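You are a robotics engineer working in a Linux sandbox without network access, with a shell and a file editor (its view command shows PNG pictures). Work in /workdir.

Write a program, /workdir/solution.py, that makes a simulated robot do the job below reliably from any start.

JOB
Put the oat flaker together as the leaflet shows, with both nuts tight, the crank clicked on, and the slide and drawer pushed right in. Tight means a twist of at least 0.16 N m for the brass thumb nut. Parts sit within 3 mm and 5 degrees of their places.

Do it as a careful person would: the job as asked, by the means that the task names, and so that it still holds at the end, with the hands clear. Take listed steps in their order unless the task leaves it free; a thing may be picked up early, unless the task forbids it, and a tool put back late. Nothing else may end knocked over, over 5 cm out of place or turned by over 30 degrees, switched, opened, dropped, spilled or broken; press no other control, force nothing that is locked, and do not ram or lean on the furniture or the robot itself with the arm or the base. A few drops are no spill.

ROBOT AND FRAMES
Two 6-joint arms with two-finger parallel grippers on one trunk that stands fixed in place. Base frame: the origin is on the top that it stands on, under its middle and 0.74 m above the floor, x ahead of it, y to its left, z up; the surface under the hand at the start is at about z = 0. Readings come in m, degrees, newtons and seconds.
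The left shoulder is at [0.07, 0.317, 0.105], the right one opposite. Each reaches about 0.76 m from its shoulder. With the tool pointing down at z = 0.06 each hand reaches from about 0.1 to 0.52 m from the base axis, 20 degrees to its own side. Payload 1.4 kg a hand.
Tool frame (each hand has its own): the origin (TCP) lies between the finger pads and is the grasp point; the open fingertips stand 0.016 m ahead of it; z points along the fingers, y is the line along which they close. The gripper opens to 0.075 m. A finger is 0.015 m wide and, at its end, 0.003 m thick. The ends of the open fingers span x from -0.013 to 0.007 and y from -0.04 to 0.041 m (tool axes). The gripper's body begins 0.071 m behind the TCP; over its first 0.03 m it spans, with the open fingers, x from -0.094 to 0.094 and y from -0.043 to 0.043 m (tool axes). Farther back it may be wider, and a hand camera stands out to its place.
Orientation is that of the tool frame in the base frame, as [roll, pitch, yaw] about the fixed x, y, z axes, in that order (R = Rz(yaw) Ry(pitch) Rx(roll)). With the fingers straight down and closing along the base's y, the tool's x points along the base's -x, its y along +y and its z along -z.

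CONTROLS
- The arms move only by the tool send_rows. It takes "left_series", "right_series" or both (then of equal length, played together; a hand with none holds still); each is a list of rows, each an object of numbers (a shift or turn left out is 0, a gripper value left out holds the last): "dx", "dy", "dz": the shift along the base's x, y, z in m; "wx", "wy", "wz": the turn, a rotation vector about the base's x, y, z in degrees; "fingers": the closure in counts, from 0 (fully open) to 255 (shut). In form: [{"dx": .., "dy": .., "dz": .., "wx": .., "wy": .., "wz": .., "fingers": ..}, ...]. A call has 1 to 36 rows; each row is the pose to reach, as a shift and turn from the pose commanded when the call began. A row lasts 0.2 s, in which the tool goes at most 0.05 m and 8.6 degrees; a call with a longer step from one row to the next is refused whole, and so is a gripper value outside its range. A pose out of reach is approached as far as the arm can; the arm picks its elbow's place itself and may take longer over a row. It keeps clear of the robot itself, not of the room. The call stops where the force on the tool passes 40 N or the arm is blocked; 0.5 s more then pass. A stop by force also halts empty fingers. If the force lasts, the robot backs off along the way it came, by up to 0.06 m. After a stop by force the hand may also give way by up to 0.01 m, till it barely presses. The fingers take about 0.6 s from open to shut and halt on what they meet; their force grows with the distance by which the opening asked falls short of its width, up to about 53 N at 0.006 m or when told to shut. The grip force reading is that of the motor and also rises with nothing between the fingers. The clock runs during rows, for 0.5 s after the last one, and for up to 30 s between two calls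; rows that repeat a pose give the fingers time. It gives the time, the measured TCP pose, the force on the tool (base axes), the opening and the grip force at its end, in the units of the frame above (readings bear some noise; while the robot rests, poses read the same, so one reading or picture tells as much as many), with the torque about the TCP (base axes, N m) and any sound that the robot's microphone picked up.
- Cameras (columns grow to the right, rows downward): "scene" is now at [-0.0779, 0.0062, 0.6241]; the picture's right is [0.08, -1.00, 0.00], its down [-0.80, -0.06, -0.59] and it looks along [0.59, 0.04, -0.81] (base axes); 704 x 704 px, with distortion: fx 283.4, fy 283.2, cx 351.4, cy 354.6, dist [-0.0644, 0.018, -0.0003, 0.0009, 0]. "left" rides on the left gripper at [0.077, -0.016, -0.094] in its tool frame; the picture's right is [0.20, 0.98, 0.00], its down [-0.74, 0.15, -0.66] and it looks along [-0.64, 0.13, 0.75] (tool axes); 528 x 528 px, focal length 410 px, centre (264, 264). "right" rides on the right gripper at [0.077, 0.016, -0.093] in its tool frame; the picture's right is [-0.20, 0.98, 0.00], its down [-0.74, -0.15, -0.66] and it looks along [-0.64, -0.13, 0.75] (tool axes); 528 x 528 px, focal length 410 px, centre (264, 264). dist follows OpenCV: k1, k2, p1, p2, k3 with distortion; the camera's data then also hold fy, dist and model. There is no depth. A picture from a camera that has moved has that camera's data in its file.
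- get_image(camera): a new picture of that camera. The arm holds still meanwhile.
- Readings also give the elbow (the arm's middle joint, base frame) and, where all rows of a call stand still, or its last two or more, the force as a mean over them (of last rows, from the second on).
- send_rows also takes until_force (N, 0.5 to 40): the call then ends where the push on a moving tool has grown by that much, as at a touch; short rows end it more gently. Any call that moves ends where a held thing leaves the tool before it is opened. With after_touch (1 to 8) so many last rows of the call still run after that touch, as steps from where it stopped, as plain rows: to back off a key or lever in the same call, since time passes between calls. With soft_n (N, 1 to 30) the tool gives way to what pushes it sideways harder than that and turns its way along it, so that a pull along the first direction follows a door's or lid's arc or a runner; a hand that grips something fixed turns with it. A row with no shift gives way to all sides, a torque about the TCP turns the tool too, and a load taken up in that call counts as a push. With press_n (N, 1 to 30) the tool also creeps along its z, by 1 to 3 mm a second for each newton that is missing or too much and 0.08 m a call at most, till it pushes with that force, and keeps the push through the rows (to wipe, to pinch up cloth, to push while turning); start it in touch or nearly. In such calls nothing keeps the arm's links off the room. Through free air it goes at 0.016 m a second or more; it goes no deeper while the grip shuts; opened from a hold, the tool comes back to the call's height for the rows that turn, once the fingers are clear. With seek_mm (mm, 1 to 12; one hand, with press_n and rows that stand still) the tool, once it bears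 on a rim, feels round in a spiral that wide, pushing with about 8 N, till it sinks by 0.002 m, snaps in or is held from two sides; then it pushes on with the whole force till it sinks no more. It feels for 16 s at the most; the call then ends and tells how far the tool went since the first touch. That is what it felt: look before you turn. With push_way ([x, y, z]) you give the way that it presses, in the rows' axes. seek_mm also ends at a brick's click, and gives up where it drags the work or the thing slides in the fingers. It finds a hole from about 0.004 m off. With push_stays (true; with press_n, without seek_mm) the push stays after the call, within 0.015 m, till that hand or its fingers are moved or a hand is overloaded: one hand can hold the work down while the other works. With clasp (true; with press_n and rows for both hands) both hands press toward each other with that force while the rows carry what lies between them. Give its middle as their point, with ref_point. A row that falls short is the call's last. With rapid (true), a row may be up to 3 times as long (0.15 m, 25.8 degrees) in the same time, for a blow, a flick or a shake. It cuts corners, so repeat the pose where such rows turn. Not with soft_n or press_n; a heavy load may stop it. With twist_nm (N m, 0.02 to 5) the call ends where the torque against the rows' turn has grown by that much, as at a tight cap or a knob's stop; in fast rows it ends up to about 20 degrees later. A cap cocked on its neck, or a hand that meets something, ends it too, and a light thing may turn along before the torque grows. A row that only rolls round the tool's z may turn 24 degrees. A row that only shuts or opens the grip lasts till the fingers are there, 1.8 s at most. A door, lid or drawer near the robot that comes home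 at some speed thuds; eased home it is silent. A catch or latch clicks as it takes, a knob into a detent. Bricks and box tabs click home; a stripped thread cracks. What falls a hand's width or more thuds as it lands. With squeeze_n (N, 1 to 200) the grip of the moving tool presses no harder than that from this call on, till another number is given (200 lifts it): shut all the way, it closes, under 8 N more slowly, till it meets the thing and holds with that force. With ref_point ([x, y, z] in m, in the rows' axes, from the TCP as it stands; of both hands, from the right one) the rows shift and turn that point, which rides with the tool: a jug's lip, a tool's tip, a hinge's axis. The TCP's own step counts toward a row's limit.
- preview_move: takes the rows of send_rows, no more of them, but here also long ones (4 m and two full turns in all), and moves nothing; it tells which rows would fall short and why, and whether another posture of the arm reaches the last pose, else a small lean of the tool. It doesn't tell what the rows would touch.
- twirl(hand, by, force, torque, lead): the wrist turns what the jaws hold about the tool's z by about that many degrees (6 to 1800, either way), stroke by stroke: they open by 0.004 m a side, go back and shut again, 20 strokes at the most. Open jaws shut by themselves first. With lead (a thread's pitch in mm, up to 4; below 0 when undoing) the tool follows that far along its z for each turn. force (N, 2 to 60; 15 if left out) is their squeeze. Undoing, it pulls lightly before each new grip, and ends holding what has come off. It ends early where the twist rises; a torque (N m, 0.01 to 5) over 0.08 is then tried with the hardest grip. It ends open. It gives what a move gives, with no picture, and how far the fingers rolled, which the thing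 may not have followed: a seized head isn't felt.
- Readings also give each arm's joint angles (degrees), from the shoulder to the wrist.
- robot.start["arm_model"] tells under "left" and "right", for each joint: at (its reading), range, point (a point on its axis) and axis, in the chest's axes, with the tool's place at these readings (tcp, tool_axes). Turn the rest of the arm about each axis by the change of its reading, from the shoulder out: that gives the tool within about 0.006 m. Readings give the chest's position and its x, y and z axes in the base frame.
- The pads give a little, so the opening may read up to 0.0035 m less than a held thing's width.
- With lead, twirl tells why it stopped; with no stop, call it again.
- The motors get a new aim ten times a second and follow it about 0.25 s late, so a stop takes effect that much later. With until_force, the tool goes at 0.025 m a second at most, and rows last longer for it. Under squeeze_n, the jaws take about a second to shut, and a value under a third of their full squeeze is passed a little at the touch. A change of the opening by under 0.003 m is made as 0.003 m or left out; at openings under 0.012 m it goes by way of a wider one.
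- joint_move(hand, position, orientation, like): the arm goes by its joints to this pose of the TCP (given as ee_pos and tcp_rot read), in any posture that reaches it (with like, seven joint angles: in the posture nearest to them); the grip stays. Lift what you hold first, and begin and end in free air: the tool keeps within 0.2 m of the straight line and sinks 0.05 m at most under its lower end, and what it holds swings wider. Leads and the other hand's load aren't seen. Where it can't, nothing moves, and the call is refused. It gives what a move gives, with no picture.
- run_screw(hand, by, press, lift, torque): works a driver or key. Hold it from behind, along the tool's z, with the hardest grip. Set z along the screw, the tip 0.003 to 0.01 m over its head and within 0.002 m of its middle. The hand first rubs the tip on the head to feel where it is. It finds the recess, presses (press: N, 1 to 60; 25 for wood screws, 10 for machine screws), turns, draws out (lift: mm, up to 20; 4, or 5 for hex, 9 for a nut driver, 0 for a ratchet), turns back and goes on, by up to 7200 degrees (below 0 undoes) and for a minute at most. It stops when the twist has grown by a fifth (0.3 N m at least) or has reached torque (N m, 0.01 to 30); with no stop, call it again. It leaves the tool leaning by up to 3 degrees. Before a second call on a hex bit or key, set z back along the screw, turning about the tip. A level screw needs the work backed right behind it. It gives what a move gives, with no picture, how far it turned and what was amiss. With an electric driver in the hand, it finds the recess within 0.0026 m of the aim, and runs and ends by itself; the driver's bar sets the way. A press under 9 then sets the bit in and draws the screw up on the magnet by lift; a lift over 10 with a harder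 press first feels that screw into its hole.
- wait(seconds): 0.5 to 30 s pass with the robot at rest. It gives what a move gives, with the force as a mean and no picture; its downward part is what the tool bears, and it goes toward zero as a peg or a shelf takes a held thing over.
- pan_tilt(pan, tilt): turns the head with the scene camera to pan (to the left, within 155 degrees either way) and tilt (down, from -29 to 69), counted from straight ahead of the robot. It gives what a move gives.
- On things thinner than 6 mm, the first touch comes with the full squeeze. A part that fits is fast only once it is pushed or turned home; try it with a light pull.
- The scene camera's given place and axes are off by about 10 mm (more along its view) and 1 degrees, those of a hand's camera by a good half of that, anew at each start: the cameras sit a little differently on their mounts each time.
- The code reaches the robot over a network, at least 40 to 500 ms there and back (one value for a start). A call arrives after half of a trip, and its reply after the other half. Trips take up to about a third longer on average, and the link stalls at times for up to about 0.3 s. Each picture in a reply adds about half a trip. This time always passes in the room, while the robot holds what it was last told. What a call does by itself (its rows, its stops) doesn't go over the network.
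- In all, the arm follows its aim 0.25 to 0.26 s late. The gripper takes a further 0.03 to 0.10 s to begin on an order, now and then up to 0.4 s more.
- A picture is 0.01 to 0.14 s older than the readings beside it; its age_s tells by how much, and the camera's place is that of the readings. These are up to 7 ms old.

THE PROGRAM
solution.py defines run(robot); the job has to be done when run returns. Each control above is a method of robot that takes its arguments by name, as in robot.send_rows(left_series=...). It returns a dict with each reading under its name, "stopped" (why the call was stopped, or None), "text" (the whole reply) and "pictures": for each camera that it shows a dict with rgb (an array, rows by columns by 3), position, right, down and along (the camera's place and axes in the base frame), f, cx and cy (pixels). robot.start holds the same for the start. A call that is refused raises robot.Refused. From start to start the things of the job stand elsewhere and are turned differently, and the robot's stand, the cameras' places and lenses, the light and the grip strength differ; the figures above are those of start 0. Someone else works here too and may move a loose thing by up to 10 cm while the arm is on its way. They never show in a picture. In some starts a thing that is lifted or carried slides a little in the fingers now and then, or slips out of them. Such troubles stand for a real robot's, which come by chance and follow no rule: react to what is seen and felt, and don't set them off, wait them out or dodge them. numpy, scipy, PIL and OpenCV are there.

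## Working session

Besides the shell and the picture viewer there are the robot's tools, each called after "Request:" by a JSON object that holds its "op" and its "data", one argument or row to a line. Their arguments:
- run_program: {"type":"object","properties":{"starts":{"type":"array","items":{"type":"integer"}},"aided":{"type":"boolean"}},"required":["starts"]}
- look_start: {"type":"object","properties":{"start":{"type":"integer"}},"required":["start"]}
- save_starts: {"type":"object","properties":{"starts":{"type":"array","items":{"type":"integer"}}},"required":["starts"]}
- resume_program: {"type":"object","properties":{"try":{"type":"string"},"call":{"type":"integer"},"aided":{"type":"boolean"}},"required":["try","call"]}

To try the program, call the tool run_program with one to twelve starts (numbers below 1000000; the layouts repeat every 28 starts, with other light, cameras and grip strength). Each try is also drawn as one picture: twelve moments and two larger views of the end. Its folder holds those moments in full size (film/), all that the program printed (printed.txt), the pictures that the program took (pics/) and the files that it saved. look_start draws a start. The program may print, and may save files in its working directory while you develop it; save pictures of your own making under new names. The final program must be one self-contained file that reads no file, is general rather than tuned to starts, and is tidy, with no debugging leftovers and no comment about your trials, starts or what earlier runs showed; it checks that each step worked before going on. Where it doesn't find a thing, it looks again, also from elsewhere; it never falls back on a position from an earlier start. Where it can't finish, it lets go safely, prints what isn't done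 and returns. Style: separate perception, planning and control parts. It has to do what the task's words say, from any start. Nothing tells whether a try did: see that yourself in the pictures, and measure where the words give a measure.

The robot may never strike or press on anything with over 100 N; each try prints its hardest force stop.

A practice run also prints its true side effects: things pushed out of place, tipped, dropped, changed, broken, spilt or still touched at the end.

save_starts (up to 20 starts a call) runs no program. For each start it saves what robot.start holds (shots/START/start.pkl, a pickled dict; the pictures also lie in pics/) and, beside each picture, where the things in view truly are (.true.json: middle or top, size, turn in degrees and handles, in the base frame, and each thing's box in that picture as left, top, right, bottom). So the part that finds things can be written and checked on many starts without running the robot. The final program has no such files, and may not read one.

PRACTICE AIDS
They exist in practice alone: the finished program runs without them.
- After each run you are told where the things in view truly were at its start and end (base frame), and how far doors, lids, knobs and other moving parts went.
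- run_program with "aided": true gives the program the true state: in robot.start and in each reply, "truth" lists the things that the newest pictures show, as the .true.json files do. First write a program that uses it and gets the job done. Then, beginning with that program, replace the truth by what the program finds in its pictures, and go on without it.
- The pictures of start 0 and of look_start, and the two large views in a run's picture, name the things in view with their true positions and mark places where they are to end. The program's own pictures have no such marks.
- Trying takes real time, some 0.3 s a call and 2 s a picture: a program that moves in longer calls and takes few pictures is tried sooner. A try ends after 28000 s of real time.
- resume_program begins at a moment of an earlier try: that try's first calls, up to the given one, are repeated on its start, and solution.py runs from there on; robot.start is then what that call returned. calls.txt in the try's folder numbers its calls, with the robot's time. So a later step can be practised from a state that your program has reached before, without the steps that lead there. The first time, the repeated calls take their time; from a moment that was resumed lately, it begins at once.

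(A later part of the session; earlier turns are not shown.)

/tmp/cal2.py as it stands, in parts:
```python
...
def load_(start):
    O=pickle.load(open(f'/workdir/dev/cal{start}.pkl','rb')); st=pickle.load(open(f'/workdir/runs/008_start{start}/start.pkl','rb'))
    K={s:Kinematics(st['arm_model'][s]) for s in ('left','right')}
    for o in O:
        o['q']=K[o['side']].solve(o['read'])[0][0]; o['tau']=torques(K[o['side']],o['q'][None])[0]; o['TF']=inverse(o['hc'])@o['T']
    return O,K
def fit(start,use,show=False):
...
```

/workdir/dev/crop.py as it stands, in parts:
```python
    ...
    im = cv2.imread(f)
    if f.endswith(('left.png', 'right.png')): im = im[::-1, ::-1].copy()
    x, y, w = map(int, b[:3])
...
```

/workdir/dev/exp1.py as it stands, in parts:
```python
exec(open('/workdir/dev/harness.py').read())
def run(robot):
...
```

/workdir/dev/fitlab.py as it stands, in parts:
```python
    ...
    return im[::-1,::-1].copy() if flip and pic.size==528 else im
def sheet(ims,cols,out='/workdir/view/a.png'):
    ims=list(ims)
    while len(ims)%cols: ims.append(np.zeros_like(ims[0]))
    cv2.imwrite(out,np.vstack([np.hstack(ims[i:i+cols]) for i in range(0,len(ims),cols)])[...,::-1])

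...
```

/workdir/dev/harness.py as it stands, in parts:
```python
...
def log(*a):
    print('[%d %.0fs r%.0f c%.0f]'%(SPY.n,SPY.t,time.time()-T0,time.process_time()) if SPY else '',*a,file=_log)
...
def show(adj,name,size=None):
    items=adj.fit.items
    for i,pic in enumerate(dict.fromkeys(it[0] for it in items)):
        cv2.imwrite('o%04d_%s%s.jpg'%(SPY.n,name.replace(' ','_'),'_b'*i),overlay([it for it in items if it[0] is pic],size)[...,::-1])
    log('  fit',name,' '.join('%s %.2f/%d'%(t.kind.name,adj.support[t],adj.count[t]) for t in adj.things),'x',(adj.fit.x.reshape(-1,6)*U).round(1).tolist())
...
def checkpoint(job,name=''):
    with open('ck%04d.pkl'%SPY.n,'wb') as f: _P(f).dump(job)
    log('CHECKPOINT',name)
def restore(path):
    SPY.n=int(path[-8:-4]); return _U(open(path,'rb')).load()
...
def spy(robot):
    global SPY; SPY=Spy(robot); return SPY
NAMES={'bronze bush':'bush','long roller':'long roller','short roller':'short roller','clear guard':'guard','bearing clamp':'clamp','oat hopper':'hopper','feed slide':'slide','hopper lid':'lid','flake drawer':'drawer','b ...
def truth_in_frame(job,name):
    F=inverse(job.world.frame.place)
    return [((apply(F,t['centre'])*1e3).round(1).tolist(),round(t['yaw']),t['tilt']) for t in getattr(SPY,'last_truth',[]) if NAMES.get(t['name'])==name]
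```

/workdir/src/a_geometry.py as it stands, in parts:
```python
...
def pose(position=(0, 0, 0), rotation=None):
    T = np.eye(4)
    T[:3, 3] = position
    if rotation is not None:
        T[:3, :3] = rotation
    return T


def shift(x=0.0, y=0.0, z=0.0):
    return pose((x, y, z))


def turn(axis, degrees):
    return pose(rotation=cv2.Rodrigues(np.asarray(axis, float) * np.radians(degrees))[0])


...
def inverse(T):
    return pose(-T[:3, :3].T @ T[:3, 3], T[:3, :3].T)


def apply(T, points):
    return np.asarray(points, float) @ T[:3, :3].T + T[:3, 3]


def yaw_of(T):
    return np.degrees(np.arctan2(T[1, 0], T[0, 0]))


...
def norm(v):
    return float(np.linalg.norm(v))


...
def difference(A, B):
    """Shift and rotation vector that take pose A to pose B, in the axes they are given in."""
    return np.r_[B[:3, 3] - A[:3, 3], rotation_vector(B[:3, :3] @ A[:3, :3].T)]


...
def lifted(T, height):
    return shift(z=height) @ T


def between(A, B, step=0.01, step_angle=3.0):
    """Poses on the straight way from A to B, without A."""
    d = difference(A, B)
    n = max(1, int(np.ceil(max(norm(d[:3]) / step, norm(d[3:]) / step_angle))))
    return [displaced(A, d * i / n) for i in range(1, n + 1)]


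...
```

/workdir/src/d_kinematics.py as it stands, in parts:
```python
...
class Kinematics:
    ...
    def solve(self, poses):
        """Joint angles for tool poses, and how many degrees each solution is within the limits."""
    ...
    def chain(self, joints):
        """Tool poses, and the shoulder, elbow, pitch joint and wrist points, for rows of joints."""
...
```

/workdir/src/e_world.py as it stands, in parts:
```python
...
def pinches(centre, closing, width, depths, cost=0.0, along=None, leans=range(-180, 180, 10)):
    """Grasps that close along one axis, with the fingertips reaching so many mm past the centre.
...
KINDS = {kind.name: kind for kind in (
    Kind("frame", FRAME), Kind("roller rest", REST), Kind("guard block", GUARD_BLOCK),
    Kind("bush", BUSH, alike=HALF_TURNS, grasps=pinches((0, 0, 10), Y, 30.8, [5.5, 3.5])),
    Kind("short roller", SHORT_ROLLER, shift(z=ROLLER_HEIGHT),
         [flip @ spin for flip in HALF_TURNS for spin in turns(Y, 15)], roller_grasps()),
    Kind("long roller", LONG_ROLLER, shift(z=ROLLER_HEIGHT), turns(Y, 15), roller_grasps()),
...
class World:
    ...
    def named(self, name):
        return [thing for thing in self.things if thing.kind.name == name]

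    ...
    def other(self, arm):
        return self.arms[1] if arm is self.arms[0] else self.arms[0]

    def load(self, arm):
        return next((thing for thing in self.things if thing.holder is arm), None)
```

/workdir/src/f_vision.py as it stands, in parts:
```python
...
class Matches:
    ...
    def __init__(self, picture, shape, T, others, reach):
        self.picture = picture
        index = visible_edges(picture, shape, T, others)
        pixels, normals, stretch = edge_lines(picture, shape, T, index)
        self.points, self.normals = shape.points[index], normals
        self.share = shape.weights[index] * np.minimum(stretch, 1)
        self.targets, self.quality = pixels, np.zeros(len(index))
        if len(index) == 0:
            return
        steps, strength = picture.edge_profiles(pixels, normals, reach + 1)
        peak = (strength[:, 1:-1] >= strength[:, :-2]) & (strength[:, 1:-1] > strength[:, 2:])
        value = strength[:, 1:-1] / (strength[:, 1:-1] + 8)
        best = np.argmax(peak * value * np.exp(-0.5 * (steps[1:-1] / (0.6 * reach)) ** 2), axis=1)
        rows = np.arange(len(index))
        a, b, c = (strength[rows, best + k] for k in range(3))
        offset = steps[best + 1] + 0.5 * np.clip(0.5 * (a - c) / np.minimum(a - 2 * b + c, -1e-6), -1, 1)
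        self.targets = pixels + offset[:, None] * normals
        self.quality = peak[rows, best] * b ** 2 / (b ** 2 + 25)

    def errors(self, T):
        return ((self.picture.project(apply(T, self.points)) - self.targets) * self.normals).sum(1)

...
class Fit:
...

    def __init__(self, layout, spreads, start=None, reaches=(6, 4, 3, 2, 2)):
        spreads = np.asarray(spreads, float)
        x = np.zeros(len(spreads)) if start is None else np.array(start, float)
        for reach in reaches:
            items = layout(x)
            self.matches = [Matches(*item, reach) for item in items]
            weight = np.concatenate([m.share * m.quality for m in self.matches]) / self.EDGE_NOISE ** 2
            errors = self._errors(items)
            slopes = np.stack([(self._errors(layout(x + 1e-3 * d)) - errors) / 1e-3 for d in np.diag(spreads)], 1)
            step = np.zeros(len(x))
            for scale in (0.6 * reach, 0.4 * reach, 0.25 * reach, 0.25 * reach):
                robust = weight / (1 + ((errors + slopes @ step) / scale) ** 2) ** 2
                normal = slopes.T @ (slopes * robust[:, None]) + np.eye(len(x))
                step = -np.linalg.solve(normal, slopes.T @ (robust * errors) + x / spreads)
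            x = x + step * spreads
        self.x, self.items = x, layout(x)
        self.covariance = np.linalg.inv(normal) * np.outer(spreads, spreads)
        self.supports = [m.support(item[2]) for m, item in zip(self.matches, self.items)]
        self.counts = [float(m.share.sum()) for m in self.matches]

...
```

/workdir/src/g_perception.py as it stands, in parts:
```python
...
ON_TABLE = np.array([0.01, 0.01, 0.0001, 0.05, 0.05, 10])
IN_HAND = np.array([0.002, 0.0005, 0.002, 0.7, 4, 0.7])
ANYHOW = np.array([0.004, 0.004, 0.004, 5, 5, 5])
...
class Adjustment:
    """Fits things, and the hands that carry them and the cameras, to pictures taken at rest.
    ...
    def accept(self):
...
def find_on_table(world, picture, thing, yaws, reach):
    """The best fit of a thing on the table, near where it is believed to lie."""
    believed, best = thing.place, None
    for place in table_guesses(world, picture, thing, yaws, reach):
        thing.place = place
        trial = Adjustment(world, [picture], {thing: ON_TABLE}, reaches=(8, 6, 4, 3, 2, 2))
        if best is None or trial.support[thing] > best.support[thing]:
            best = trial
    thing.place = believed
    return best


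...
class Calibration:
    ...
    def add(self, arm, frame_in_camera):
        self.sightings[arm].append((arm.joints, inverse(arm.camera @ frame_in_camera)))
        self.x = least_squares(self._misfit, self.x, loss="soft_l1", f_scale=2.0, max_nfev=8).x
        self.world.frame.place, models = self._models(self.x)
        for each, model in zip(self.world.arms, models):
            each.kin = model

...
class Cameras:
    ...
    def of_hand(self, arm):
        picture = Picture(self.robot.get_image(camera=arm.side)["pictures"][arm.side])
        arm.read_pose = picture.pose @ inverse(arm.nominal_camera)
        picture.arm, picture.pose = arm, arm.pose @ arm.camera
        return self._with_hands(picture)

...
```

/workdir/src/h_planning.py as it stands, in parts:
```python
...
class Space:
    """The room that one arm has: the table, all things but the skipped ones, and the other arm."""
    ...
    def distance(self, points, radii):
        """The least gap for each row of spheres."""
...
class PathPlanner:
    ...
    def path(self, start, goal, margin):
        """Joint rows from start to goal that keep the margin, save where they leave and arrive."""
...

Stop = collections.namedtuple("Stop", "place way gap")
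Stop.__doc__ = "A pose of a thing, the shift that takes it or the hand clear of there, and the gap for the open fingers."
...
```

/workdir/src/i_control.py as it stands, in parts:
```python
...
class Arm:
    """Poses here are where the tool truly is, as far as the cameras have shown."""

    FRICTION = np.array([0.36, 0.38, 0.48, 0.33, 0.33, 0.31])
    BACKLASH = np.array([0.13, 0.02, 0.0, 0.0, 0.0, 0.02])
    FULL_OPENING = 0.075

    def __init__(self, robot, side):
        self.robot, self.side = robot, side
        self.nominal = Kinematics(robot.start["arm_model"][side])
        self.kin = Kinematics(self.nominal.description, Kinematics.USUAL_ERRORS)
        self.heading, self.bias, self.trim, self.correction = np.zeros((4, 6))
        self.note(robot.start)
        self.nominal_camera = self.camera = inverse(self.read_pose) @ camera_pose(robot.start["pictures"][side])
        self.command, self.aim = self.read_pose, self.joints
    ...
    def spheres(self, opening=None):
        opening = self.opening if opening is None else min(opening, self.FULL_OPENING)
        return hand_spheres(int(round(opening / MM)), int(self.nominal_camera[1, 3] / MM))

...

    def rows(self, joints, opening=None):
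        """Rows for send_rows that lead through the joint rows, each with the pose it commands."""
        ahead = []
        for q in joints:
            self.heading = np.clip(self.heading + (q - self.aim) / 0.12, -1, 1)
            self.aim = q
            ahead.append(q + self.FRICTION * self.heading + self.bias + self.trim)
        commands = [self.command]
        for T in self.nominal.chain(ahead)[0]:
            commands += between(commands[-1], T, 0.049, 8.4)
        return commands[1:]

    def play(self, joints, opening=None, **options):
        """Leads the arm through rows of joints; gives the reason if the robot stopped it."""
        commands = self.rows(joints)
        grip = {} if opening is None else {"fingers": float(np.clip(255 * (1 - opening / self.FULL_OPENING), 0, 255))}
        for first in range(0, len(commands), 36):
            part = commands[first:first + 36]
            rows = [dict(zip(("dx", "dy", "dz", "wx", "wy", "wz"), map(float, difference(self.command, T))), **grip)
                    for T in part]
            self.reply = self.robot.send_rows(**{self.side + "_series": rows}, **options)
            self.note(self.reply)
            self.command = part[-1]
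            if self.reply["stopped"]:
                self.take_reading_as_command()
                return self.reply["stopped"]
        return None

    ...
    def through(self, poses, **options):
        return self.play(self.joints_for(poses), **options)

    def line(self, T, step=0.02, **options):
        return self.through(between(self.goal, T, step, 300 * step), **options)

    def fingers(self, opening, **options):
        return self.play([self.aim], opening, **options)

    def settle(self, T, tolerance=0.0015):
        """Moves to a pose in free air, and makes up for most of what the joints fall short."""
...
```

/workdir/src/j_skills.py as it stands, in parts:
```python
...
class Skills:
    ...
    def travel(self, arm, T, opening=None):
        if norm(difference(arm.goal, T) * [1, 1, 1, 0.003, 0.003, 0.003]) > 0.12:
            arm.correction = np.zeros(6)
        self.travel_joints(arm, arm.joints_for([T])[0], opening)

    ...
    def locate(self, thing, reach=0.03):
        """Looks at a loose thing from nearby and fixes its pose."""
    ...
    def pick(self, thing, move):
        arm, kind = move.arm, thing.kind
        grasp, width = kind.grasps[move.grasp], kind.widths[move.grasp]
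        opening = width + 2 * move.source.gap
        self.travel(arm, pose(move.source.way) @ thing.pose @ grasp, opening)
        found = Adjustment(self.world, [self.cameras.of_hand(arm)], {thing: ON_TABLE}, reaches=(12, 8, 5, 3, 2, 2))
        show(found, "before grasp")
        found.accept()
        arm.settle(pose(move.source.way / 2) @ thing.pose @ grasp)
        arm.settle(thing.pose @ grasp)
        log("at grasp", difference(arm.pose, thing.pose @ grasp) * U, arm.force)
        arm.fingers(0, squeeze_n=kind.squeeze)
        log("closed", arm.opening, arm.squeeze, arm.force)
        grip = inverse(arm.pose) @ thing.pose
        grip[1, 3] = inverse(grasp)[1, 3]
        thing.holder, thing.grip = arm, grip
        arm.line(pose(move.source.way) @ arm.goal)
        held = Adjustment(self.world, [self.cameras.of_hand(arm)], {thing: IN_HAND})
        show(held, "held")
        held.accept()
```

```bash
cd /workdir; cat $(ls -d runs/*/ | tail -1)log.txt | cut -c1-420
```

```text
[36 69s r42 c1]   fit locate bush bush 0.79/307 x [[-0.1, -0.1, 3.6, 0.1, 0.0, -0.0], [3.3, 1.5, -0.0, -0.0, -0.0, 6.9]]
[36 69s r42 c1] [482.24 -10.1   10.84] -90.00860296550391
[36 69s r42 c1] move 5.065050576769881 right [ 0.5   0.01 -0.87]
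[38 73s r45 c2]   fit before grasp bush 0.61/330 x [[-0.0, -0.1, 3.4, 0.1, 0.1, 0.0], [0.8, 3.0, -0.0, -0.0, -0.0, -1.9]]
[43 78s r48 c2] at grasp [ 1.66  0.68 -0.37  0.01 -0.12 -0.02] [-2.9 -1.8  2.1]
[44 79s r50 c2]   call send_rows {'squeeze_n': 200} stopped: None | right joints allow a turn about the tool's z of: [180.0, -60.0]
[44 79s r50 c2] closed 0.0307 58.7 [-1.3 -1.4  1.9]
[46 80s r52 c2]   fit held bush 0.74/234 x [[0.0, 0.0, -0.0, 0.0, 0.0, 0.0], [-1.0, -0.6, 1.0, -0.2, 0.2, -0.3]]
[48 84s r58 c2]   fit hover bush 0.71/238 frame 0.77/428 x [[-0.2, 0.0, 0.3, 0.0, 0.2, -0.1], [0.3, -0.1, 0.1, -0.0, -1.5, -0.0]]
[52 87s r62 c2]   fit hover bush 0.73/228 frame 0.78/432 x [[-0.0, -0.0, 0.1, -0.0, 0.1, -0.1], [0.2, 0.0, -0.2, 0.0, -0.9, -0.1]]
[52 87s r62 c2] error [-0.51 -0.39 24.98 -0.23 -0.51  0.14] [-0.2  0.4 -0.8]
[52 87s r62 c2] CHECKPOINT hover
[53 88s r64 c2] error [ 0.1   0.42 20.84 -0.02 -0.48  0.25] [1.6 2.5 1.2]
[54 106s r87 c2]   call send_rows {'press_n': 6, 'seek_mm': 4, 'push_way': [0, 0, -1]} stopped: None | right joints allow a turn about the tool's z of: [70.0, -170.0] / the right tool went since the first touch: [-0.0002, 0.0003, 0.0007]
[54 106s r87 c2] error [ 0.07  2.21 21.18  2.06 -5.74  0.11] [ 0.4 -0.7  9.7]
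[55 106s r88 c2]   fit in bush 0.75/181 frame 0.36/433 x [[-1.4, 0.2, 1.8, -0.7, 0.1, -0.4], [0.1, 0.1, -0.7, -0.1, 0.7, 0.0]]
[55 106s r88 c2] error [-2.39  2.73 23.37  1.51 -5.04 -0.11] [ 0.4 -0.7  9.7]
[58 108s r91 c2]   fit after bush 0.32/227 frame 0.75/467 x [[-0.9, 0.4, 0.4, -0.0, 0.1, 0.0], [1.3, 0.5, -0.9, 0.6, 1.6, 2.6]]
[58 108s r91 c2] error [-7.24  3.9   0.78  0.91 -0.05  2.39] [([18.9, -57.0, 134.0], -90, 48), ([133.0, 81.5, 11.0], -65, 0), ([147.7, 21.2, 11.0], 53, 0), ([-114.8, 95.9, 11.0], 110, 0)]
[60 113s r95 c2]   fit locate bush bush 0.71/320 x [[-0.2, 0.1, 4.6, -0.1, -0.2, -0.0], [4.2, -1.3, -0.0, 0.0, 0.0, 7.5]]
[60 113s r95 c2] [475.22 148.62  10.84] -153.41822727602337
[60 113s r95 c2] Traceback (most recent call last):
  File "<string>", line 16, in run
AttributeError: 'NoneType' object has no attribute 'arm'
```

```bash
cd /workdir; cat > dev/ov.py <<'EOF'
"""ov.py run cols size pattern... : sheet of overlays"""
import sys,glob,cv2,numpy as np,os
run=sys.argv[1]; D=sorted(glob.glob('/workdir/runs/*/'))[-1] if run=='-' else sorted(glob.glob(f'/workdir/runs/{run}*/'))[0]
cols,size=int(sys.argv[2]),int(sys.argv[3]); ims=[]
for p in sys.argv[4:]:
    p,*box=p.split(':')
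    for f in sorted(glob.glob(D+p+'*.jpg')+glob.glob(D+p+'*.png')):
        im=cv2.imread(f)
        if f.endswith(('left.png','right.png')): im=im[::-1,::-1]
        if box: x,y,w=[int(float(v)*im.shape[0]) for v in box[0].split(',')]; im=im[y:y+w,x:x+w]
        im=cv2.resize(im,(size,size),interpolation=cv2.INTER_AREA if size<im.shape[0] else cv2.INTER_CUBIC); cv2.putText(im,os.path.basename(f)[:-4],(4,16),0,.5,(0,255,255),1); ims.append(im)
ims=ims[:24]
while len(ims)%cols: ims.append(np.zeros_like(ims[0]))
cv2.imwrite('/workdir/view/a.png',np.vstack([np.hstack(ims[i:i+cols]) for i in range(0,len(ims),cols)]))
EOF
python3 dev/ov.py - 3 600 o0038:.2,.3,.6 o0046:.2,.25,.6 o0052:.1,.25,.75 o0055:.1,.25,.75 o0058:.1,.25,.75 o0060:.25,.3,.5
```

```text
(no output)
```

View /workdir/view/a.png

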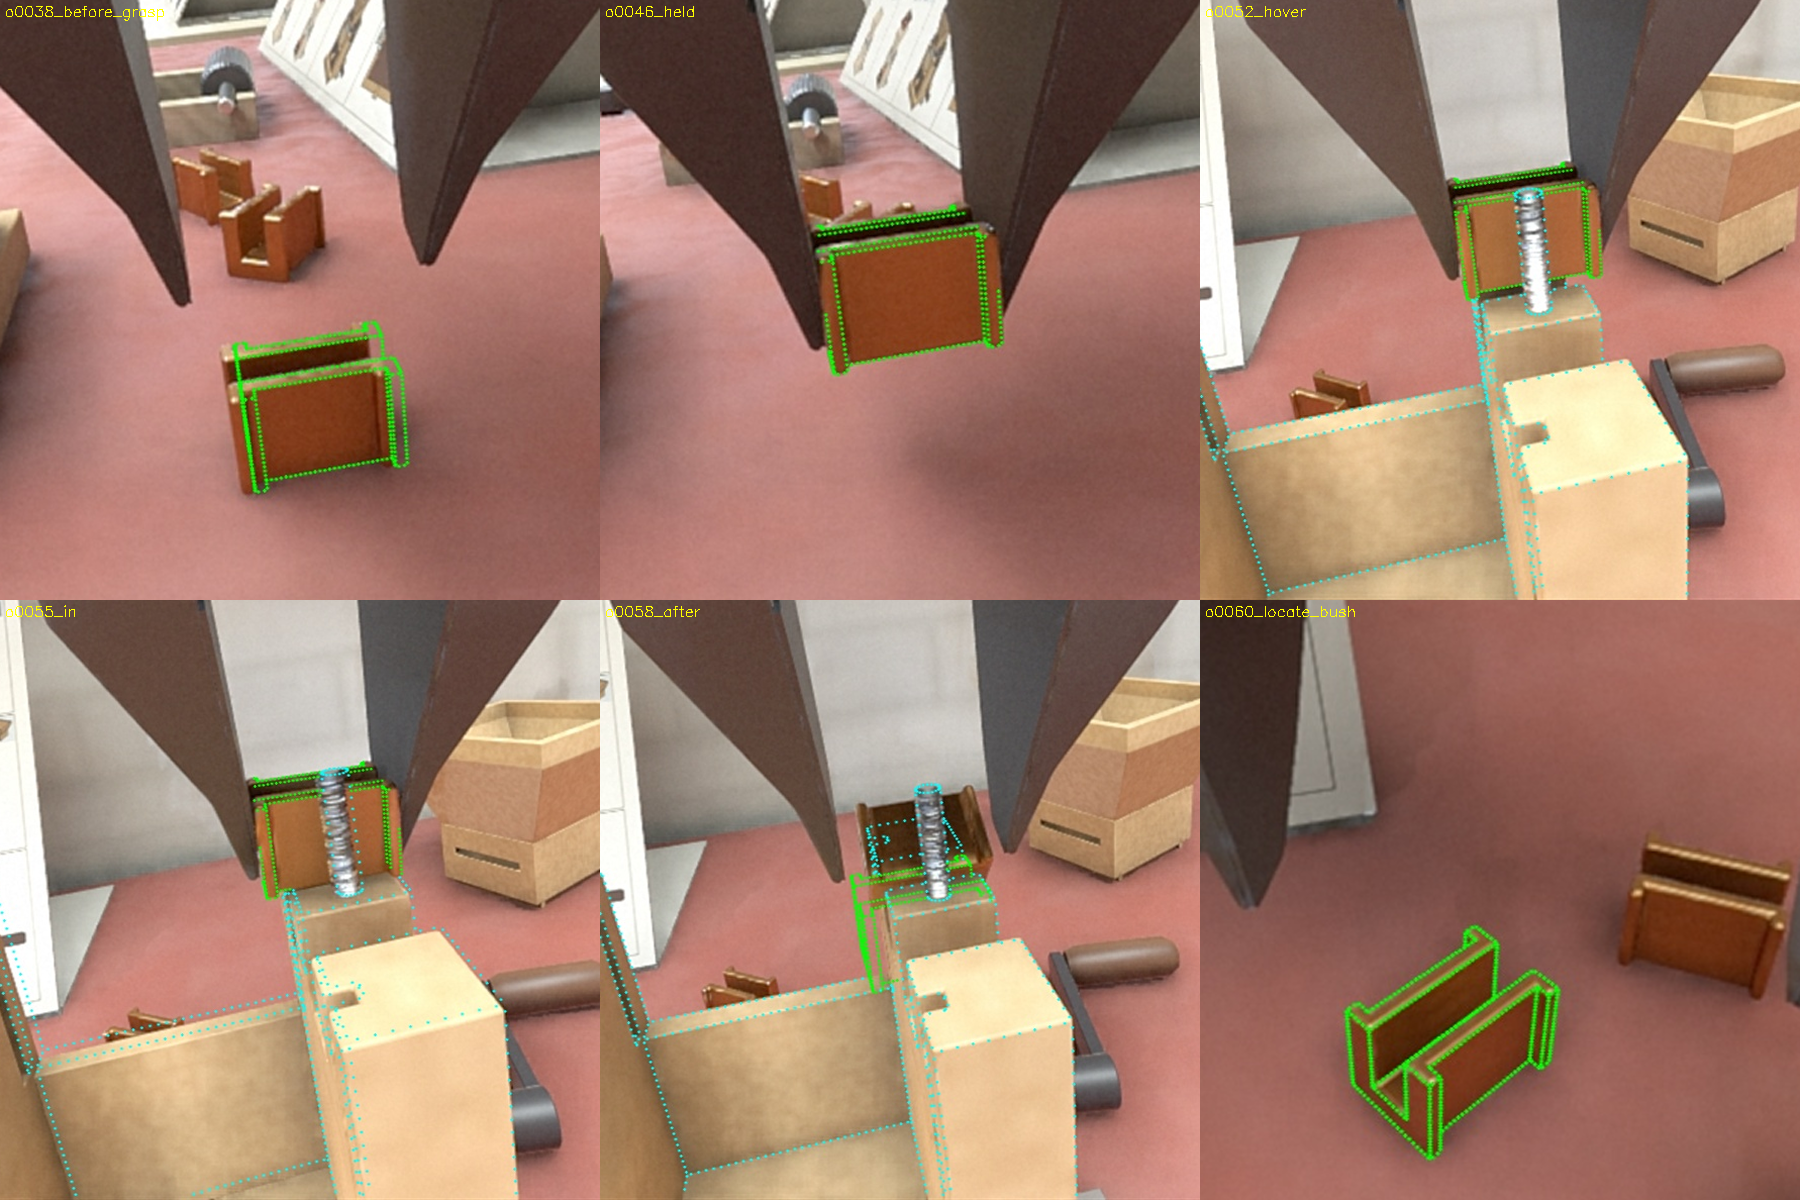

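```bash
cd /workdir; cat > /tmp/kp.py <<'EOF'
exec(open('/tmp/cal2.py').read().split('def fit(')[0])
for start in (1,2,3):
    O,K=load_(start)
    for s in K:
        oo=[o for o in O if o['side']==s]; E=[];TA=[]
        for o in oo:
            T=pose(o['last'][s+'_ee_pos'],Rotation.from_euler('xyz',o['last'][s+'_tcp_rot'],degrees=True).as_matrix()); q=K[s].solve(T)[0][0]
            T0=K[s].chain(q)[0][0]; J=np.array([difference(T0,K[s].chain(q+d*.01)[0][0])*[1,1,1,np.pi/180,np.pi/180,np.pi/180]/np.radians(.01) for d in np.eye(6)])
            TA.append(J@np.r_[o['last'][s+'_ft_force'],o['last'][s+'_wrist_torque']]); E.append(np.radians(K[s].solve(o['cmd'])[0][0]-q))
        E=np.array(E);TA=np.array(TA)
        print(start,s[0],' | '.join('%6.1f r%5.2f b%5.2f'%(np.polyfit(E[:,j],TA[:,j],1)[0],np.corrcoef(E[:,j],TA[:,j])[0,1],np.degrees(np.polyfit(TA[:,j],E[:,j],1)[1])) for j in range(6)))
EOF
python3 /tmp/kp.py
```

```text
1 l  -10.8 r-0.29 b 0.06 |   23.6 r 0.60 b-0.17 |  -59.3 r-0.77 b 0.16 |   30.1 r 0.45 b-0.09 |    6.7 r 0.43 b 0.07 |   -9.3 r-0.67 b 0.05
1 r  -24.8 r-0.32 b 0.03 |   21.5 r 0.35 b 0.08 |  -94.9 r-0.81 b 0.02 |   47.6 r 0.52 b-0.15 |    0.3 r 0.02 b-0.00 |   -7.4 r-0.44 b 0.15
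2 l  -14.0 r-0.21 b 0.14 |   14.9 r 0.43 b 0.06 |  -66.8 r-0.76 b-0.19 |   53.8 r 0.62 b 0.10 |    0.6 r 0.03 b 0.15 |   -8.9 r-0.55 b 0.20
2 r  -31.9 r-0.66 b-0.07 |   19.5 r 0.55 b 0.16 |  -69.0 r-0.76 b-0.12 |   14.4 r 0.25 b 0.10 |    8.8 r 0.41 b-0.08 |   -4.3 r-0.25 b-0.04
3 l  -38.7 r-0.56 b-0.04 |   15.3 r 0.38 b-0.01 |  -62.3 r-0.74 b 0.01 |   32.4 r 0.40 b-0.08 |   11.6 r 0.52 b 0.08 |   -5.6 r-0.46 b-0.13
3 r  -33.6 r-0.52 b-0.05 |   37.6 r 0.76 b-0.10 |  -87.2 r-0.79 b 0.00 |   35.6 r 0.33 b-0.02 |    5.9 r 0.22 b-0.04 |   -2.3 r-0.12 b-0.03
```

```bash
cd /workdir; python3 - <<'EOF'
p='/workdir/src/f_vision.py'; s=open(p).read()
s=s.replace('''        best = np.argmax(peak * value * np.exp(-0.5 * (steps[1:-1] / (0.6 * reach)) ** 2), axis=1)
''','''        off = steps[1:-1] / (0.6 * reach)
        if reach > 8:
            off = (steps[1:-1] - (normals @ self._common_shift(peak * value, reach))[:, None]) / 2.5
        best = np.argmax(peak * value * np.exp(-0.5 * off ** 2), axis=1)
''')
s=s.replace('''    def errors(self, T):''','''    def _common_shift(self, peaks, reach):
        """The shift in the picture that brings most of the model's edges onto peaks."""
        some = slice(None, None, len(peaks) // 300 + 1)
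        near = np.max([np.roll(peaks[some], k, 1) * np.exp(-k * k / 14) for k in range(-6, 7)], axis=0)
        shifts = np.array([s for s in itertools.product(range(-reach, reach + 1), repeat=2) if np.hypot(*s) <= reach])
        columns = np.round(2 * self.normals[some] @ shifts.T).astype(int) + near.shape[1] // 2
        score = self.share[some] @ np.take_along_axis(near, columns, 1)
        return shifts[np.argmax(score * (1 - 0.15 * (shifts ** 2).sum(1) / reach ** 2))]

    def errors(self, T):''')
open(p,'w').write(s)

p='/workdir/src/g_perception.py'; s=open(p).read()
s=s.replace("reaches=(6, 4, 3, 2, 2)):","reaches=(16, 6, 4, 3, 2, 2)):").replace("{thing: ON_TABLE}, reaches=(8, 6, 4, 3, 2, 2))","{thing: ON_TABLE}, reaches=(12, 9, 6, 4, 3, 2, 2))")
open(p,'w').write(s)

p='/workdir/src/e_world.py'; s=open(p).read()
s=s.replace("grasps=pinches((0, 0, 10), Y, 30.8, [5.5, 3.5])),","\n         grasps=pinches((0, 0, 10), Y, 30.8, [5.5, 3.5]) + pinches((0, 0, 13), X, 18, [4], 4)),")
open(p,'w').write(s)

p='/workdir/src/h_planning.py'; s=open(p).read()
a=s.index('Stop = collections')
s=s[:a]+'''class Stop:
    """A pose of a thing where it is taken or left.

    way is the shift that takes it, or the hand, clear of there; gap is how far each finger opens; the
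    hand must also be able to hold the thing in the poses of the route.
    """

    def __init__(self, place, way, gap, route=()):
        self.place, self.way, self.gap = place, np.asarray(way, float), gap
        self.route = [pose(way) @ place, *route]


Move = collections.namedtuple("Move", "arm grasp source target")


def table_stop(thing, place):
    height = np.ptp(apply(place, thing.shape.corners)[:, 2])
    return Stop(place, Z * (0.012 + min(height, 0.022)), 0.006)


class Grasping:
    """Rates the grasps of one thing, for one arm."""

    def __init__(self, world, arm, thing):
        self.arm, self.kind = arm, thing.kind
        self.space = Space(world, arm, [thing], alone=True)
        self.known = {}

    def costs(self, stop):
        """What each grasp costs at a stop, as far as is known; infinite where it cannot be done."""
        if stop not in self.known:
            tools = stop.place @ self.kind.grasps
            q, slack = self.arm.kin.solve(tools)
            camera = tools[:, 2] @ self.arm.nominal_camera[:, 3]
            able = (slack > 2.5) & (camera > 0.022)
            for place in stop.route:
                slack[able] = np.minimum(slack[able], self.arm.kin.solve(place @ self.kind.grasps[able])[1])
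                able &= slack > 2.5
            lean = np.degrees(np.arccos(np.clip(-tools[:, 2, 2], -1, 1)))
            cost = self.kind.costs / 2 + 0.3 * np.maximum(10 - slack, 0) + 0.02 * np.abs(q[:, 4] - 90) + 0.03 * lean
            self.known[stop] = np.where(able, cost, np.inf), set()
        return self.known[stop][0]

    def check(self, stop, grasp):
        """Adds the cost for want of room to one grasp; tells whether that was still to do."""
        costs, checked = self.known[stop]
        if grasp in checked:
            return False
        checked.add(grasp)
        tool = stop.place @ self.kind.grasps[grasp]
        joints = self.arm.kin.solve([pose(stop.way * part) @ tool for part in (0, 0.3, 0.6, 1)])[0]
        room = self.space.room(joints, self.arm.spheres(self.kind.widths[grasp] + 2 * stop.gap)).min()
        costs[grasp] += np.inf if room < 0.0005 else 1500 * max(0.003 - room, 0) + 150 * max(0.01 - room, 0)
        return True


def cheapest_moves(graspings, source, targets, halts=(), limit=np.inf):
    """The cheapest chain of moves from the source to a target, by way of halts on the table; or None."""
    stops = [source, *halts, *targets]
    first_target, size = 1 + len(halts), len(graspings[0].kind.grasps)

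    def row(k):
        return np.concatenate([grasping.costs(stops[k]) for grasping in graspings])

    costs = np.array([row(k) for k in range(len(stops))])
    links = np.array([(costs + costs[k]).min(1) for k in range(len(stops))]) + 10
    for _ in range(1200):
        total, before = dijkstra(np.where(np.arange(len(stops))[:, None] < first_target, links, np.inf),
                                 indices=0, return_predecessors=True)
        chain = [first_target + int(np.argmin(total[first_target:]))]
        if not total[chain[0]] < limit:
            return None
        while chain[0] != 0:
            chain.insert(0, before[chain[0]])
        moves, changed = [], set()
        for a, b in zip(chain, chain[1:]):
            which, grasp = divmod(int(np.argmin(costs[a] + costs[b])), size)
            moves.append(Move(graspings[which].arm, grasp, stops[a], stops[b]))
            changed.update(k for k in (a, b) if graspings[which].check(stops[k], grasp))
        if not changed:
            return moves
        for k in changed:
            costs[k] = row(k)
            links[k] = links[:, k] = (costs + costs[k]).min(1) + 10
    return None


def free_spots(world, thing, count=6):
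    """Points on the table, within easy reach and apart from each other, where a thing has room."""
    spots = np.array([(x, y, 0.0) for x in np.arange(0.14, 0.47, 0.02) for y in np.arange(-0.5, 0.51, 0.02)])
    others = [other for other in world.things if other is not thing]
    room = np.min([np.min([other.shape.distance(apply(inverse(other.pose), spots + [0, 0, z])) for other in others], 0)
                   for z in (0.005, 0.05, 0.1)], axis=0) - thing.shape.radius
    reach = np.array([np.linalg.norm(spots - arm.kin.mount[:3, 3], axis=1) for arm in world.arms])
    merit = np.minimum(room, 0.08) - 0.5 * np.abs(reach.min(0) - 0.3) + 0.03 * (reach.max(0) < 0.42)
    merit[(room < 0.012) | (reach.min(0) < 0.2)] = -np.inf
    chosen = []
    while len(chosen) < count and np.isfinite(merit.max()):
        chosen.append(spots[np.argmax(merit)])
        merit[np.linalg.norm(spots - chosen[-1], axis=1) < 0.1] = -np.inf
    return chosen


def plan_moves(world, thing, targets):
    """Moves that bring a loose thing to one of the targets, setting it down on the way if need be."""
    graspings = [Grasping(world, arm, thing) for arm in world.arms]
    source = table_stop(thing, thing.place)
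    moves = cheapest_moves(graspings, source, targets, limit=26)
    if moves is None:
        period = 360 / len([T for T in thing.kind.alike if T[2, 2] > 0.999])
        halts = []
        for spot, yaw in itertools.product(free_spots(world, thing), np.arange(0, period, 22.5)):
            place = turn(Z, yaw) @ thing.kind.lying
            halts.append(table_stop(thing, pose(spot - apply(place, thing.shape.middle) * [1, 1, 0]) @ place))
        moves = cheapest_moves(graspings, source, targets, halts)
    return moves
'''
open(p,'w').write(s)

p='/workdir/src/i_control.py'; s=open(p).read()
a=s.index('    def rows('); b=s.index('        grip = {}')
s=s[:a]+'''    def bracing(self, joints, force, point):
        """By how much the joints' commands must lead for a point of the tool to push with a force."""
        places = self.kin.chain(joints + np.vstack([np.zeros(6), 0.01 * np.eye(6)]))[0] @ np.r_[point, 1]
        levers = (places[1:, :3] - places[0, :3]) / np.radians(0.01)
        return np.degrees(levers @ force / self.STIFFNESS)

    def _commands(self, joints, leads):
        ahead = []
        for q, lead in zip(joints, leads):
            self.heading = np.clip(self.heading + (q - self.aim) / 0.12, -1, 1)
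            self.aim = q
            ahead.append(q + self.FRICTION * self.heading + self.bias + self.trim + lead)
        commands = [self.command]
        for T in self.nominal.chain(ahead)[0]:
            commands += between(commands[-1], T, 0.049, 8.4)
        return commands[1:]

    def play(self, joints, opening=None, forces=None, point=(0, 0, 0), **options):
        """Leads the arm through rows of joints, pushing with the forces; gives the reason if it was stopped."""
        leads = np.zeros((len(joints), 6))
        if forces is not None:
            leads = [self.bracing(q, f, point) for q, f in zip(joints, np.broadcast_to(forces, (len(joints), 3)))]
        commands = self._commands(joints, leads)
'''+s[b:]
s=s.replace("    FULL_OPENING = 0.075\n","    STIFFNESS = np.array([80, 80, 80, 10, 10, 10.0])\n    FULL_OPENING = 0.075\n")
open(p,'w').write(s)

p='/workdir/src/j_skills.py'; s=open(p).read()
s=s.replace("{thing: ON_TABLE}, reaches=(12, 8, 5, 3, 2, 2))","{thing: ON_TABLE}, reaches=(24, 10, 5, 3, 2, 2))")
s+='''
    def let_go(self, thing, move):
        arm = move.arm
        thing.place, thing.holder = thing.pose, None
        arm.fingers(arm.opening + 2 * move.target.gap + 0.001)
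        arm.line(pose(move.target.way) @ arm.goal)

    def put_down(self, thing, move):
        arm, place = move.arm, move.target.place
        self.travel(arm, move.target.route[0] @ inverse(thing.grip))
        arm.line(lifted(place, -0.001) @ inverse(thing.grip), step=0.01)
        self.let_go(thing, move)
        thing.place = place

    def sight(self, thing, name=""):
        """Fixes where a held thing is, against the frame."""
        seen = Adjustment(self.world, [self.cameras.of_hand(thing.holder)], {thing: IN_HAND / 2}, [self.world.frame])
        show(seen, "sight " + name)
        seen.accept()
'''
open(p,'w').write(s)
EOF
cat > dev/exp2.py <<'EOF'
exec(open('/workdir/dev/harness.py').read())
VERBOSE=False
def from_truth(s,start):
    w=s.world; seen=json.load(open(glob.glob(f'/workdir/shots/{start%28}/pics/*scene*.true.json')[0]))['things']
    for t in seen:
        if t['name'] in NAMES:
            k=KINDS[NAMES[t['name']]]; T=turn(Z,t['yaw']+90)@k.lying; T[:2,3]+=t['centre'][:2]-apply(T,k.shape.middle)[:2]; w.add(k.name,shift(0,.008)@T)
def off(F,G,x=0,y=0,z=0,rx=0,ry=0,rz=0,pivot=(0,0,0)):
    c=G[:3,3]+F[:3,:3]@np.array(pivot)*MM
    return pose(c+F[:3,:3]@[x,y,z]*MM)@turn(F[:3,:3]@[rx,ry,rz],1)@pose(-c)@G
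def fetch(s,th,targets):
    for _ in range(4):
        s.locate(th); log(th.middle*1e3,yaw_of(th.place))
        ms=plan_moves(s.world,th,targets); log('moves',[(m.arm.side,m.grasp,(m.target.place@th.kind.grasps[m.grasp])[:3,2],m.target.place[:3,3]*1e3) for m in ms])
        s.pick(th,ms[0])
        if len(ms)==1: return ms[0]
        s.put_down(th,ms[0])
def run(robot):
    robot=spy(robot); s=restore('/workdir/runs/009_start1/ck0034.pkl'); w=s.world; from_truth(s,1)
    try:
        F=w.frame.place
        for n,(th,(sx,sy)) in enumerate(zip(w.named('bush'),((1,-1),(1,1),(-1,-1),(-1,1)))):
            goal=F@shift(sx*SLOT_X*MM,sy*STUD_Y*MM,SLOT_FLOOR*MM)
            m=fetch(s,th,[Stop(goal@T,Z*.034,.003) for T in th.kind.alike]); a=m.arm; G=m.target.place
            def P(x,z,tilt): return off(F,G,x=-x,z=22.5+z,ry=-tilt,pivot=(-8,0,0))@inverse(th.grip)
            s.travel(a,P(-2.5,10,9)); s.sight(th)
            for rep in range(4):
                a.settle(P(-2.5,3.5,9)); s.sight(th); log('hover',difference(P(-2.5,3.5,9),a.pose)*U)
                a.through([P(-2.5,0,9),P(-2.5,-2.5,9),P(-1,-3,9),P(1,-3.3,9),P(3,-3.6,9),P(3,-6,7),P(3,-8,4.5),P(2,-9,3)])
                log('entered',difference(G,th.pose)*U,a.force)
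                if rep<3: a.line(P(0,4,3),step=.006)
            a.through([P(0,-13,0),P(0,-18,0),P(0,-23,0),P(0,-25,0)]); log('home',difference(G,th.pose)*U,a.force)
            if n==0:
                for f in (3,6,12): a.play([a.aim]*2,forces=[0,0,-f]); log('press',f,difference(G,th.pose)*U,a.force,a.torque)
                a.play([a.aim])
            s.sight(th,'in'); log('home',difference(G,th.pose)*U,a.force)
            s.let_go(th,m); th.place=G
            adj=Adjustment(w,[s.cameras.of_hand(a)],{th:ANYHOW},[w.frame]); show(adj,'after'); adj.accept(); log('error',difference(G,th.pose)*U,truth_in_frame(s,'bush')); th.fitted=True
            checkpoint(s,'bush')
    except Exception: log(traceback.format_exc())
EOF
```

```text
(no output)
```

Request:
{"op": "resume_program", "data": {
  "try": "009_start1",
  "call": 34,
  "aided": true
}}

```text
start 1: the program ran to its end; ended at 136 s after 61 calls; force stops 0; side effects: none; picture: runs/011_start1/film.png
truly, at the start (base frame, m): bronze bush middle [0.482, -0.019, 0.011], turned -1.0 degrees; bronze bush middle [0.478, 0.14, 0.011], turned -65.0 degrees; bronze bush middle [0.494, 0.08, 0.011], turned 53.0 degrees; bronze bush middle [0.23, 0.149, 0.011], turned 110.0 degrees; long roller middle [0.443, 0.306, 0.024], turned 172.0 degrees; short roller middle [0.506, 0.304, 0.024], turned -8.0 degrees; clear guard middle [0.272, 0.337, 0.035], turned -120.0 degrees; bearing clamp middle [0.295, 0.553, 0.012], turned 78.0 degrees; clear guard middle [0.313, 0.312, 0.035], turned -120.0 degrees; oat hopper middle [0.602, -0.169, 0.056], turned -155.0 degrees; feed slide middle [0.305, -0.265, 0.009], turned 64.0 degrees; hopper lid middle [0.469, -0.355, 0.02], turned 15.0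 degrees; flake drawer middle [0.291, -0.402, 0.029], turned -6.0 degrees; brass thumb nut middle [0.198, 0.009, 0.008], turned 67.0 degrees; brass thumb nut middle [0.157, -0.102, 0.008], turned -155.0 degrees; flaker crank middle [0.43, -0.092, 0.01], turned -8.0 degrees
truly, at the end (base frame, m): bronze bush middle [0.365, -0.001, 0.119], turned -89.0 degrees; bronze bush middle [0.552, 0.099, 0.011], turned 112.0 degrees; bronze bush middle [0.495, 0.08, 0.011], turned 49.0 degrees; bronze bush middle [0.23, 0.149, 0.011], turned 110.0 degrees; long roller middle [0.443, 0.306, 0.024], turned 172.0 degrees; short roller middle [0.506, 0.304, 0.024], turned -8.0 degrees; clear guard middle [0.272, 0.337, 0.035], turned -120.0 degrees; bearing clamp middle [0.295, 0.553, 0.012], turned 78.0 degrees; clear guard middle [0.313, 0.312, 0.035], turned -120.0 degrees; bearing clamp middle [0.369, 0.574, 0.012], turned 157.0 degrees; oat hopper middle [0.602, -0.169, 0.056], turned -155.0 degrees; feed slide middle [0.305, -0.265, 0.009], turned 64.0 degrees; hopper lid middle [0.469, -0.355, 0.02], turned 15.0 degrees; flake drawer middle [0.291, -0.402, 0.029], turned -6.0 degrees; brass thumb nut middle [0.198, 0.009, 0.008], turned 67.0 degrees; brass thumb nut middle [0.157, -0.102, 0.008], turned -155.0 degrees
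```

```bash
cd /workdir; cat $(ls -d runs/*/ | tail -1)log.txt | grep -v "fit sight  " | cut -c1-260
```

```text
[36 70s r5 c1]   fit locate bush bush 0.74/312 x [[-0.2, -0.1, 4.6, -0.1, -0.2, 0.0], [4.8, 1.5, -0.0, 0.0, 0.0, -6.8]]
[36 70s r5 c1] [484.15  -9.58  10.84] 89.96228050420336
[36 70s r5 c1] moves [('right', 60, array([ 0.5 ,  0.01, -0.87]), array([363.44,   4.84, 106.  ]))]
[38 73s r7 c2]   fit before grasp bush 0.81/329 x [[0.1, -0.1, 2.9, 0.0, 0.0, -0.0], [-3.4, 1.3, -0.0, -0.0, -0.0, -0.2]]
[44 79s r11 c2] at grasp [ 1.78  0.12  0.06  0.08 -0.19  0.02] [-3.5 -1.   0.9]
[45 80s r12 c2] closed 0.0307 58.7 [-0.5 -0.1  1.6]
[47 81s r14 c2]   fit held bush 0.72/246 x [[0.0, -0.0, 0.0, -0.0, 0.0, -0.0], [0.3, 0.5, -2.3, -0.2, 1.0, 0.0]]
[53 87s r23 c2] hover [-1.17 -0.11 -1.57 -0.14  0.28  0.23]
[54 90s r26 c2] entered [-0.5   0.03 18.43  0.4  -3.78 -0.4 ] [-3.2 -2.2 -2.6]
[57 92s r30 c2] hover [ 0.09  0.06 -1.04 -0.28  0.05  0.12]
[58 95s r32 c2] entered [ 0.03 -0.11 17.84  0.5  -3.81 -0.37] [-0.5 -1.5 -0.9]
[62 98s r37 c2] hover [-0.66 -0.1  -0.25 -0.33  0.4   0.03]
[63 100s r40 c2] entered [-0.34  0.15 18.75  0.66 -4.   -0.38] [-2.  -2.9 -1.4]
[66 102s r43 c2] hover [-0.52 -1.06 -0.71  0.12  0.14  0.11]
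[67 105s r46 c2] entered [-0.24 -0.06 18.67  0.51 -3.94 -0.34] [-2.1 -1.8 -1.6]
[68 106s r48 c2] home [ 0.11 -0.07  9.09  0.49 -0.73  0.2 ] [0.6 1.8 4.8]
[69 108s r49 c2] press 3 [-0.14 -0.1   8.65  0.85 -0.9   0.21] [0.1 1.5 7.4] [-0.07  0.4  -0.02]
[70 109s r51 c2] press 6 [-0.54 -0.39  8.26  0.93 -0.89  0.27] [0.8 1.9 8.6] [-0.13  0.39 -0.02]
[71 110s r52 c2] press 12 [-1.34 -0.2   6.59  0.9  -0.49  0.47] [-0.4  0.8 15.7] [-0.15  0.33 -0.08]
[73 111s r54 c2]   fit sight in bush 0.71/167 frame 0.75/414 x [[-0.2, 0.1, 0.6, 0.1, 0.1, -0.0], [-0.1, 0.1, 0.1, 0.0, 0.2, 0.0]]
[73 111s r54 c2] home [-0.26  0.4   8.97  1.19 -0.45  0.25] [-2.2 -1.8  1.5]
[76 113s r57 c2]   fit after bush 0.74/208 frame 0.79/365 x [[-0.5, -0.1, 0.4, 0.1, 0.1, -0.0], [0.9, 0.2, -0.3, -0.3, -3.4, 0.1]]
[76 113s r57 c2] error [ 1.57  0.13 -0.31 -0.32 -3.4   0.08] [([16.9, -57.0, 119.0], -89, 0), ([133.0, 81.5, 11.0], -65, 0), ([147.7, 21.2, 11.0], 53, 0), ([-114.8, 95.9, 11.0], 110, 0)]
[76 113s r57 c3] CHECKPOINT bush
[78 117s r60 c3]   fit locate bush bush 0.70/318 x [[-0.2, 0.0, 5.2, -0.1, -0.1, 0.0], [3.8, -1.1, -0.0, 0.0, 0.0, -5.5]]
[78 117s r60 c3] [475.62 148.08  10.84] 26.806965327887298
[78 117s r60 c3] moves [('left', 180, array([ 0.,  0., -1.]), array([140., 100.,   0.])), ('left', 77, array([ 0.17,  0.  , -0.98]), array([361.23, 107.02, 106.  ]))]
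[80 120s r63 c3]   fit before grasp bush 0.77/301 x [[0.1, 0.0, 3.9, 0.3, -0.4, 0.0], [-1.3, -0.9, -0.0, -0.0, 0.0, -0.6]]
[86 125s r66 c3] at grasp [ 1.12 -0.2   0.09  0.06 -0.21 -0.  ] [-1.5  1.4 -0.5]
[87 126s r67 c3] closed 0.0208 58.5 [-0.1  0.3 -0.6]
[89 128s r68 c3]   fit held bush 0.70/240 x [[0.0, 0.0, 0.0, -0.0, 0.0, -0.0], [0.3, -0.2, -0.2, -0.3, -0.7, -1.5]]
[95 135s r77 c4] Traceback (most recent call last):
  File "<string>", line 24, in run
  File "<string>", line 13, in fetch
  File "/workdir/src/j_skills.py", line 110, in locate
    show(found, "locate " + thing.kind.name)
    ~~~~^^^^^^^^^^^^^^^^^^^^^^^^^^^^^^^^^^^^
  File "<string>", line 36, in show
AttributeError: 'NoneType' object has no attribute 'fit'
```

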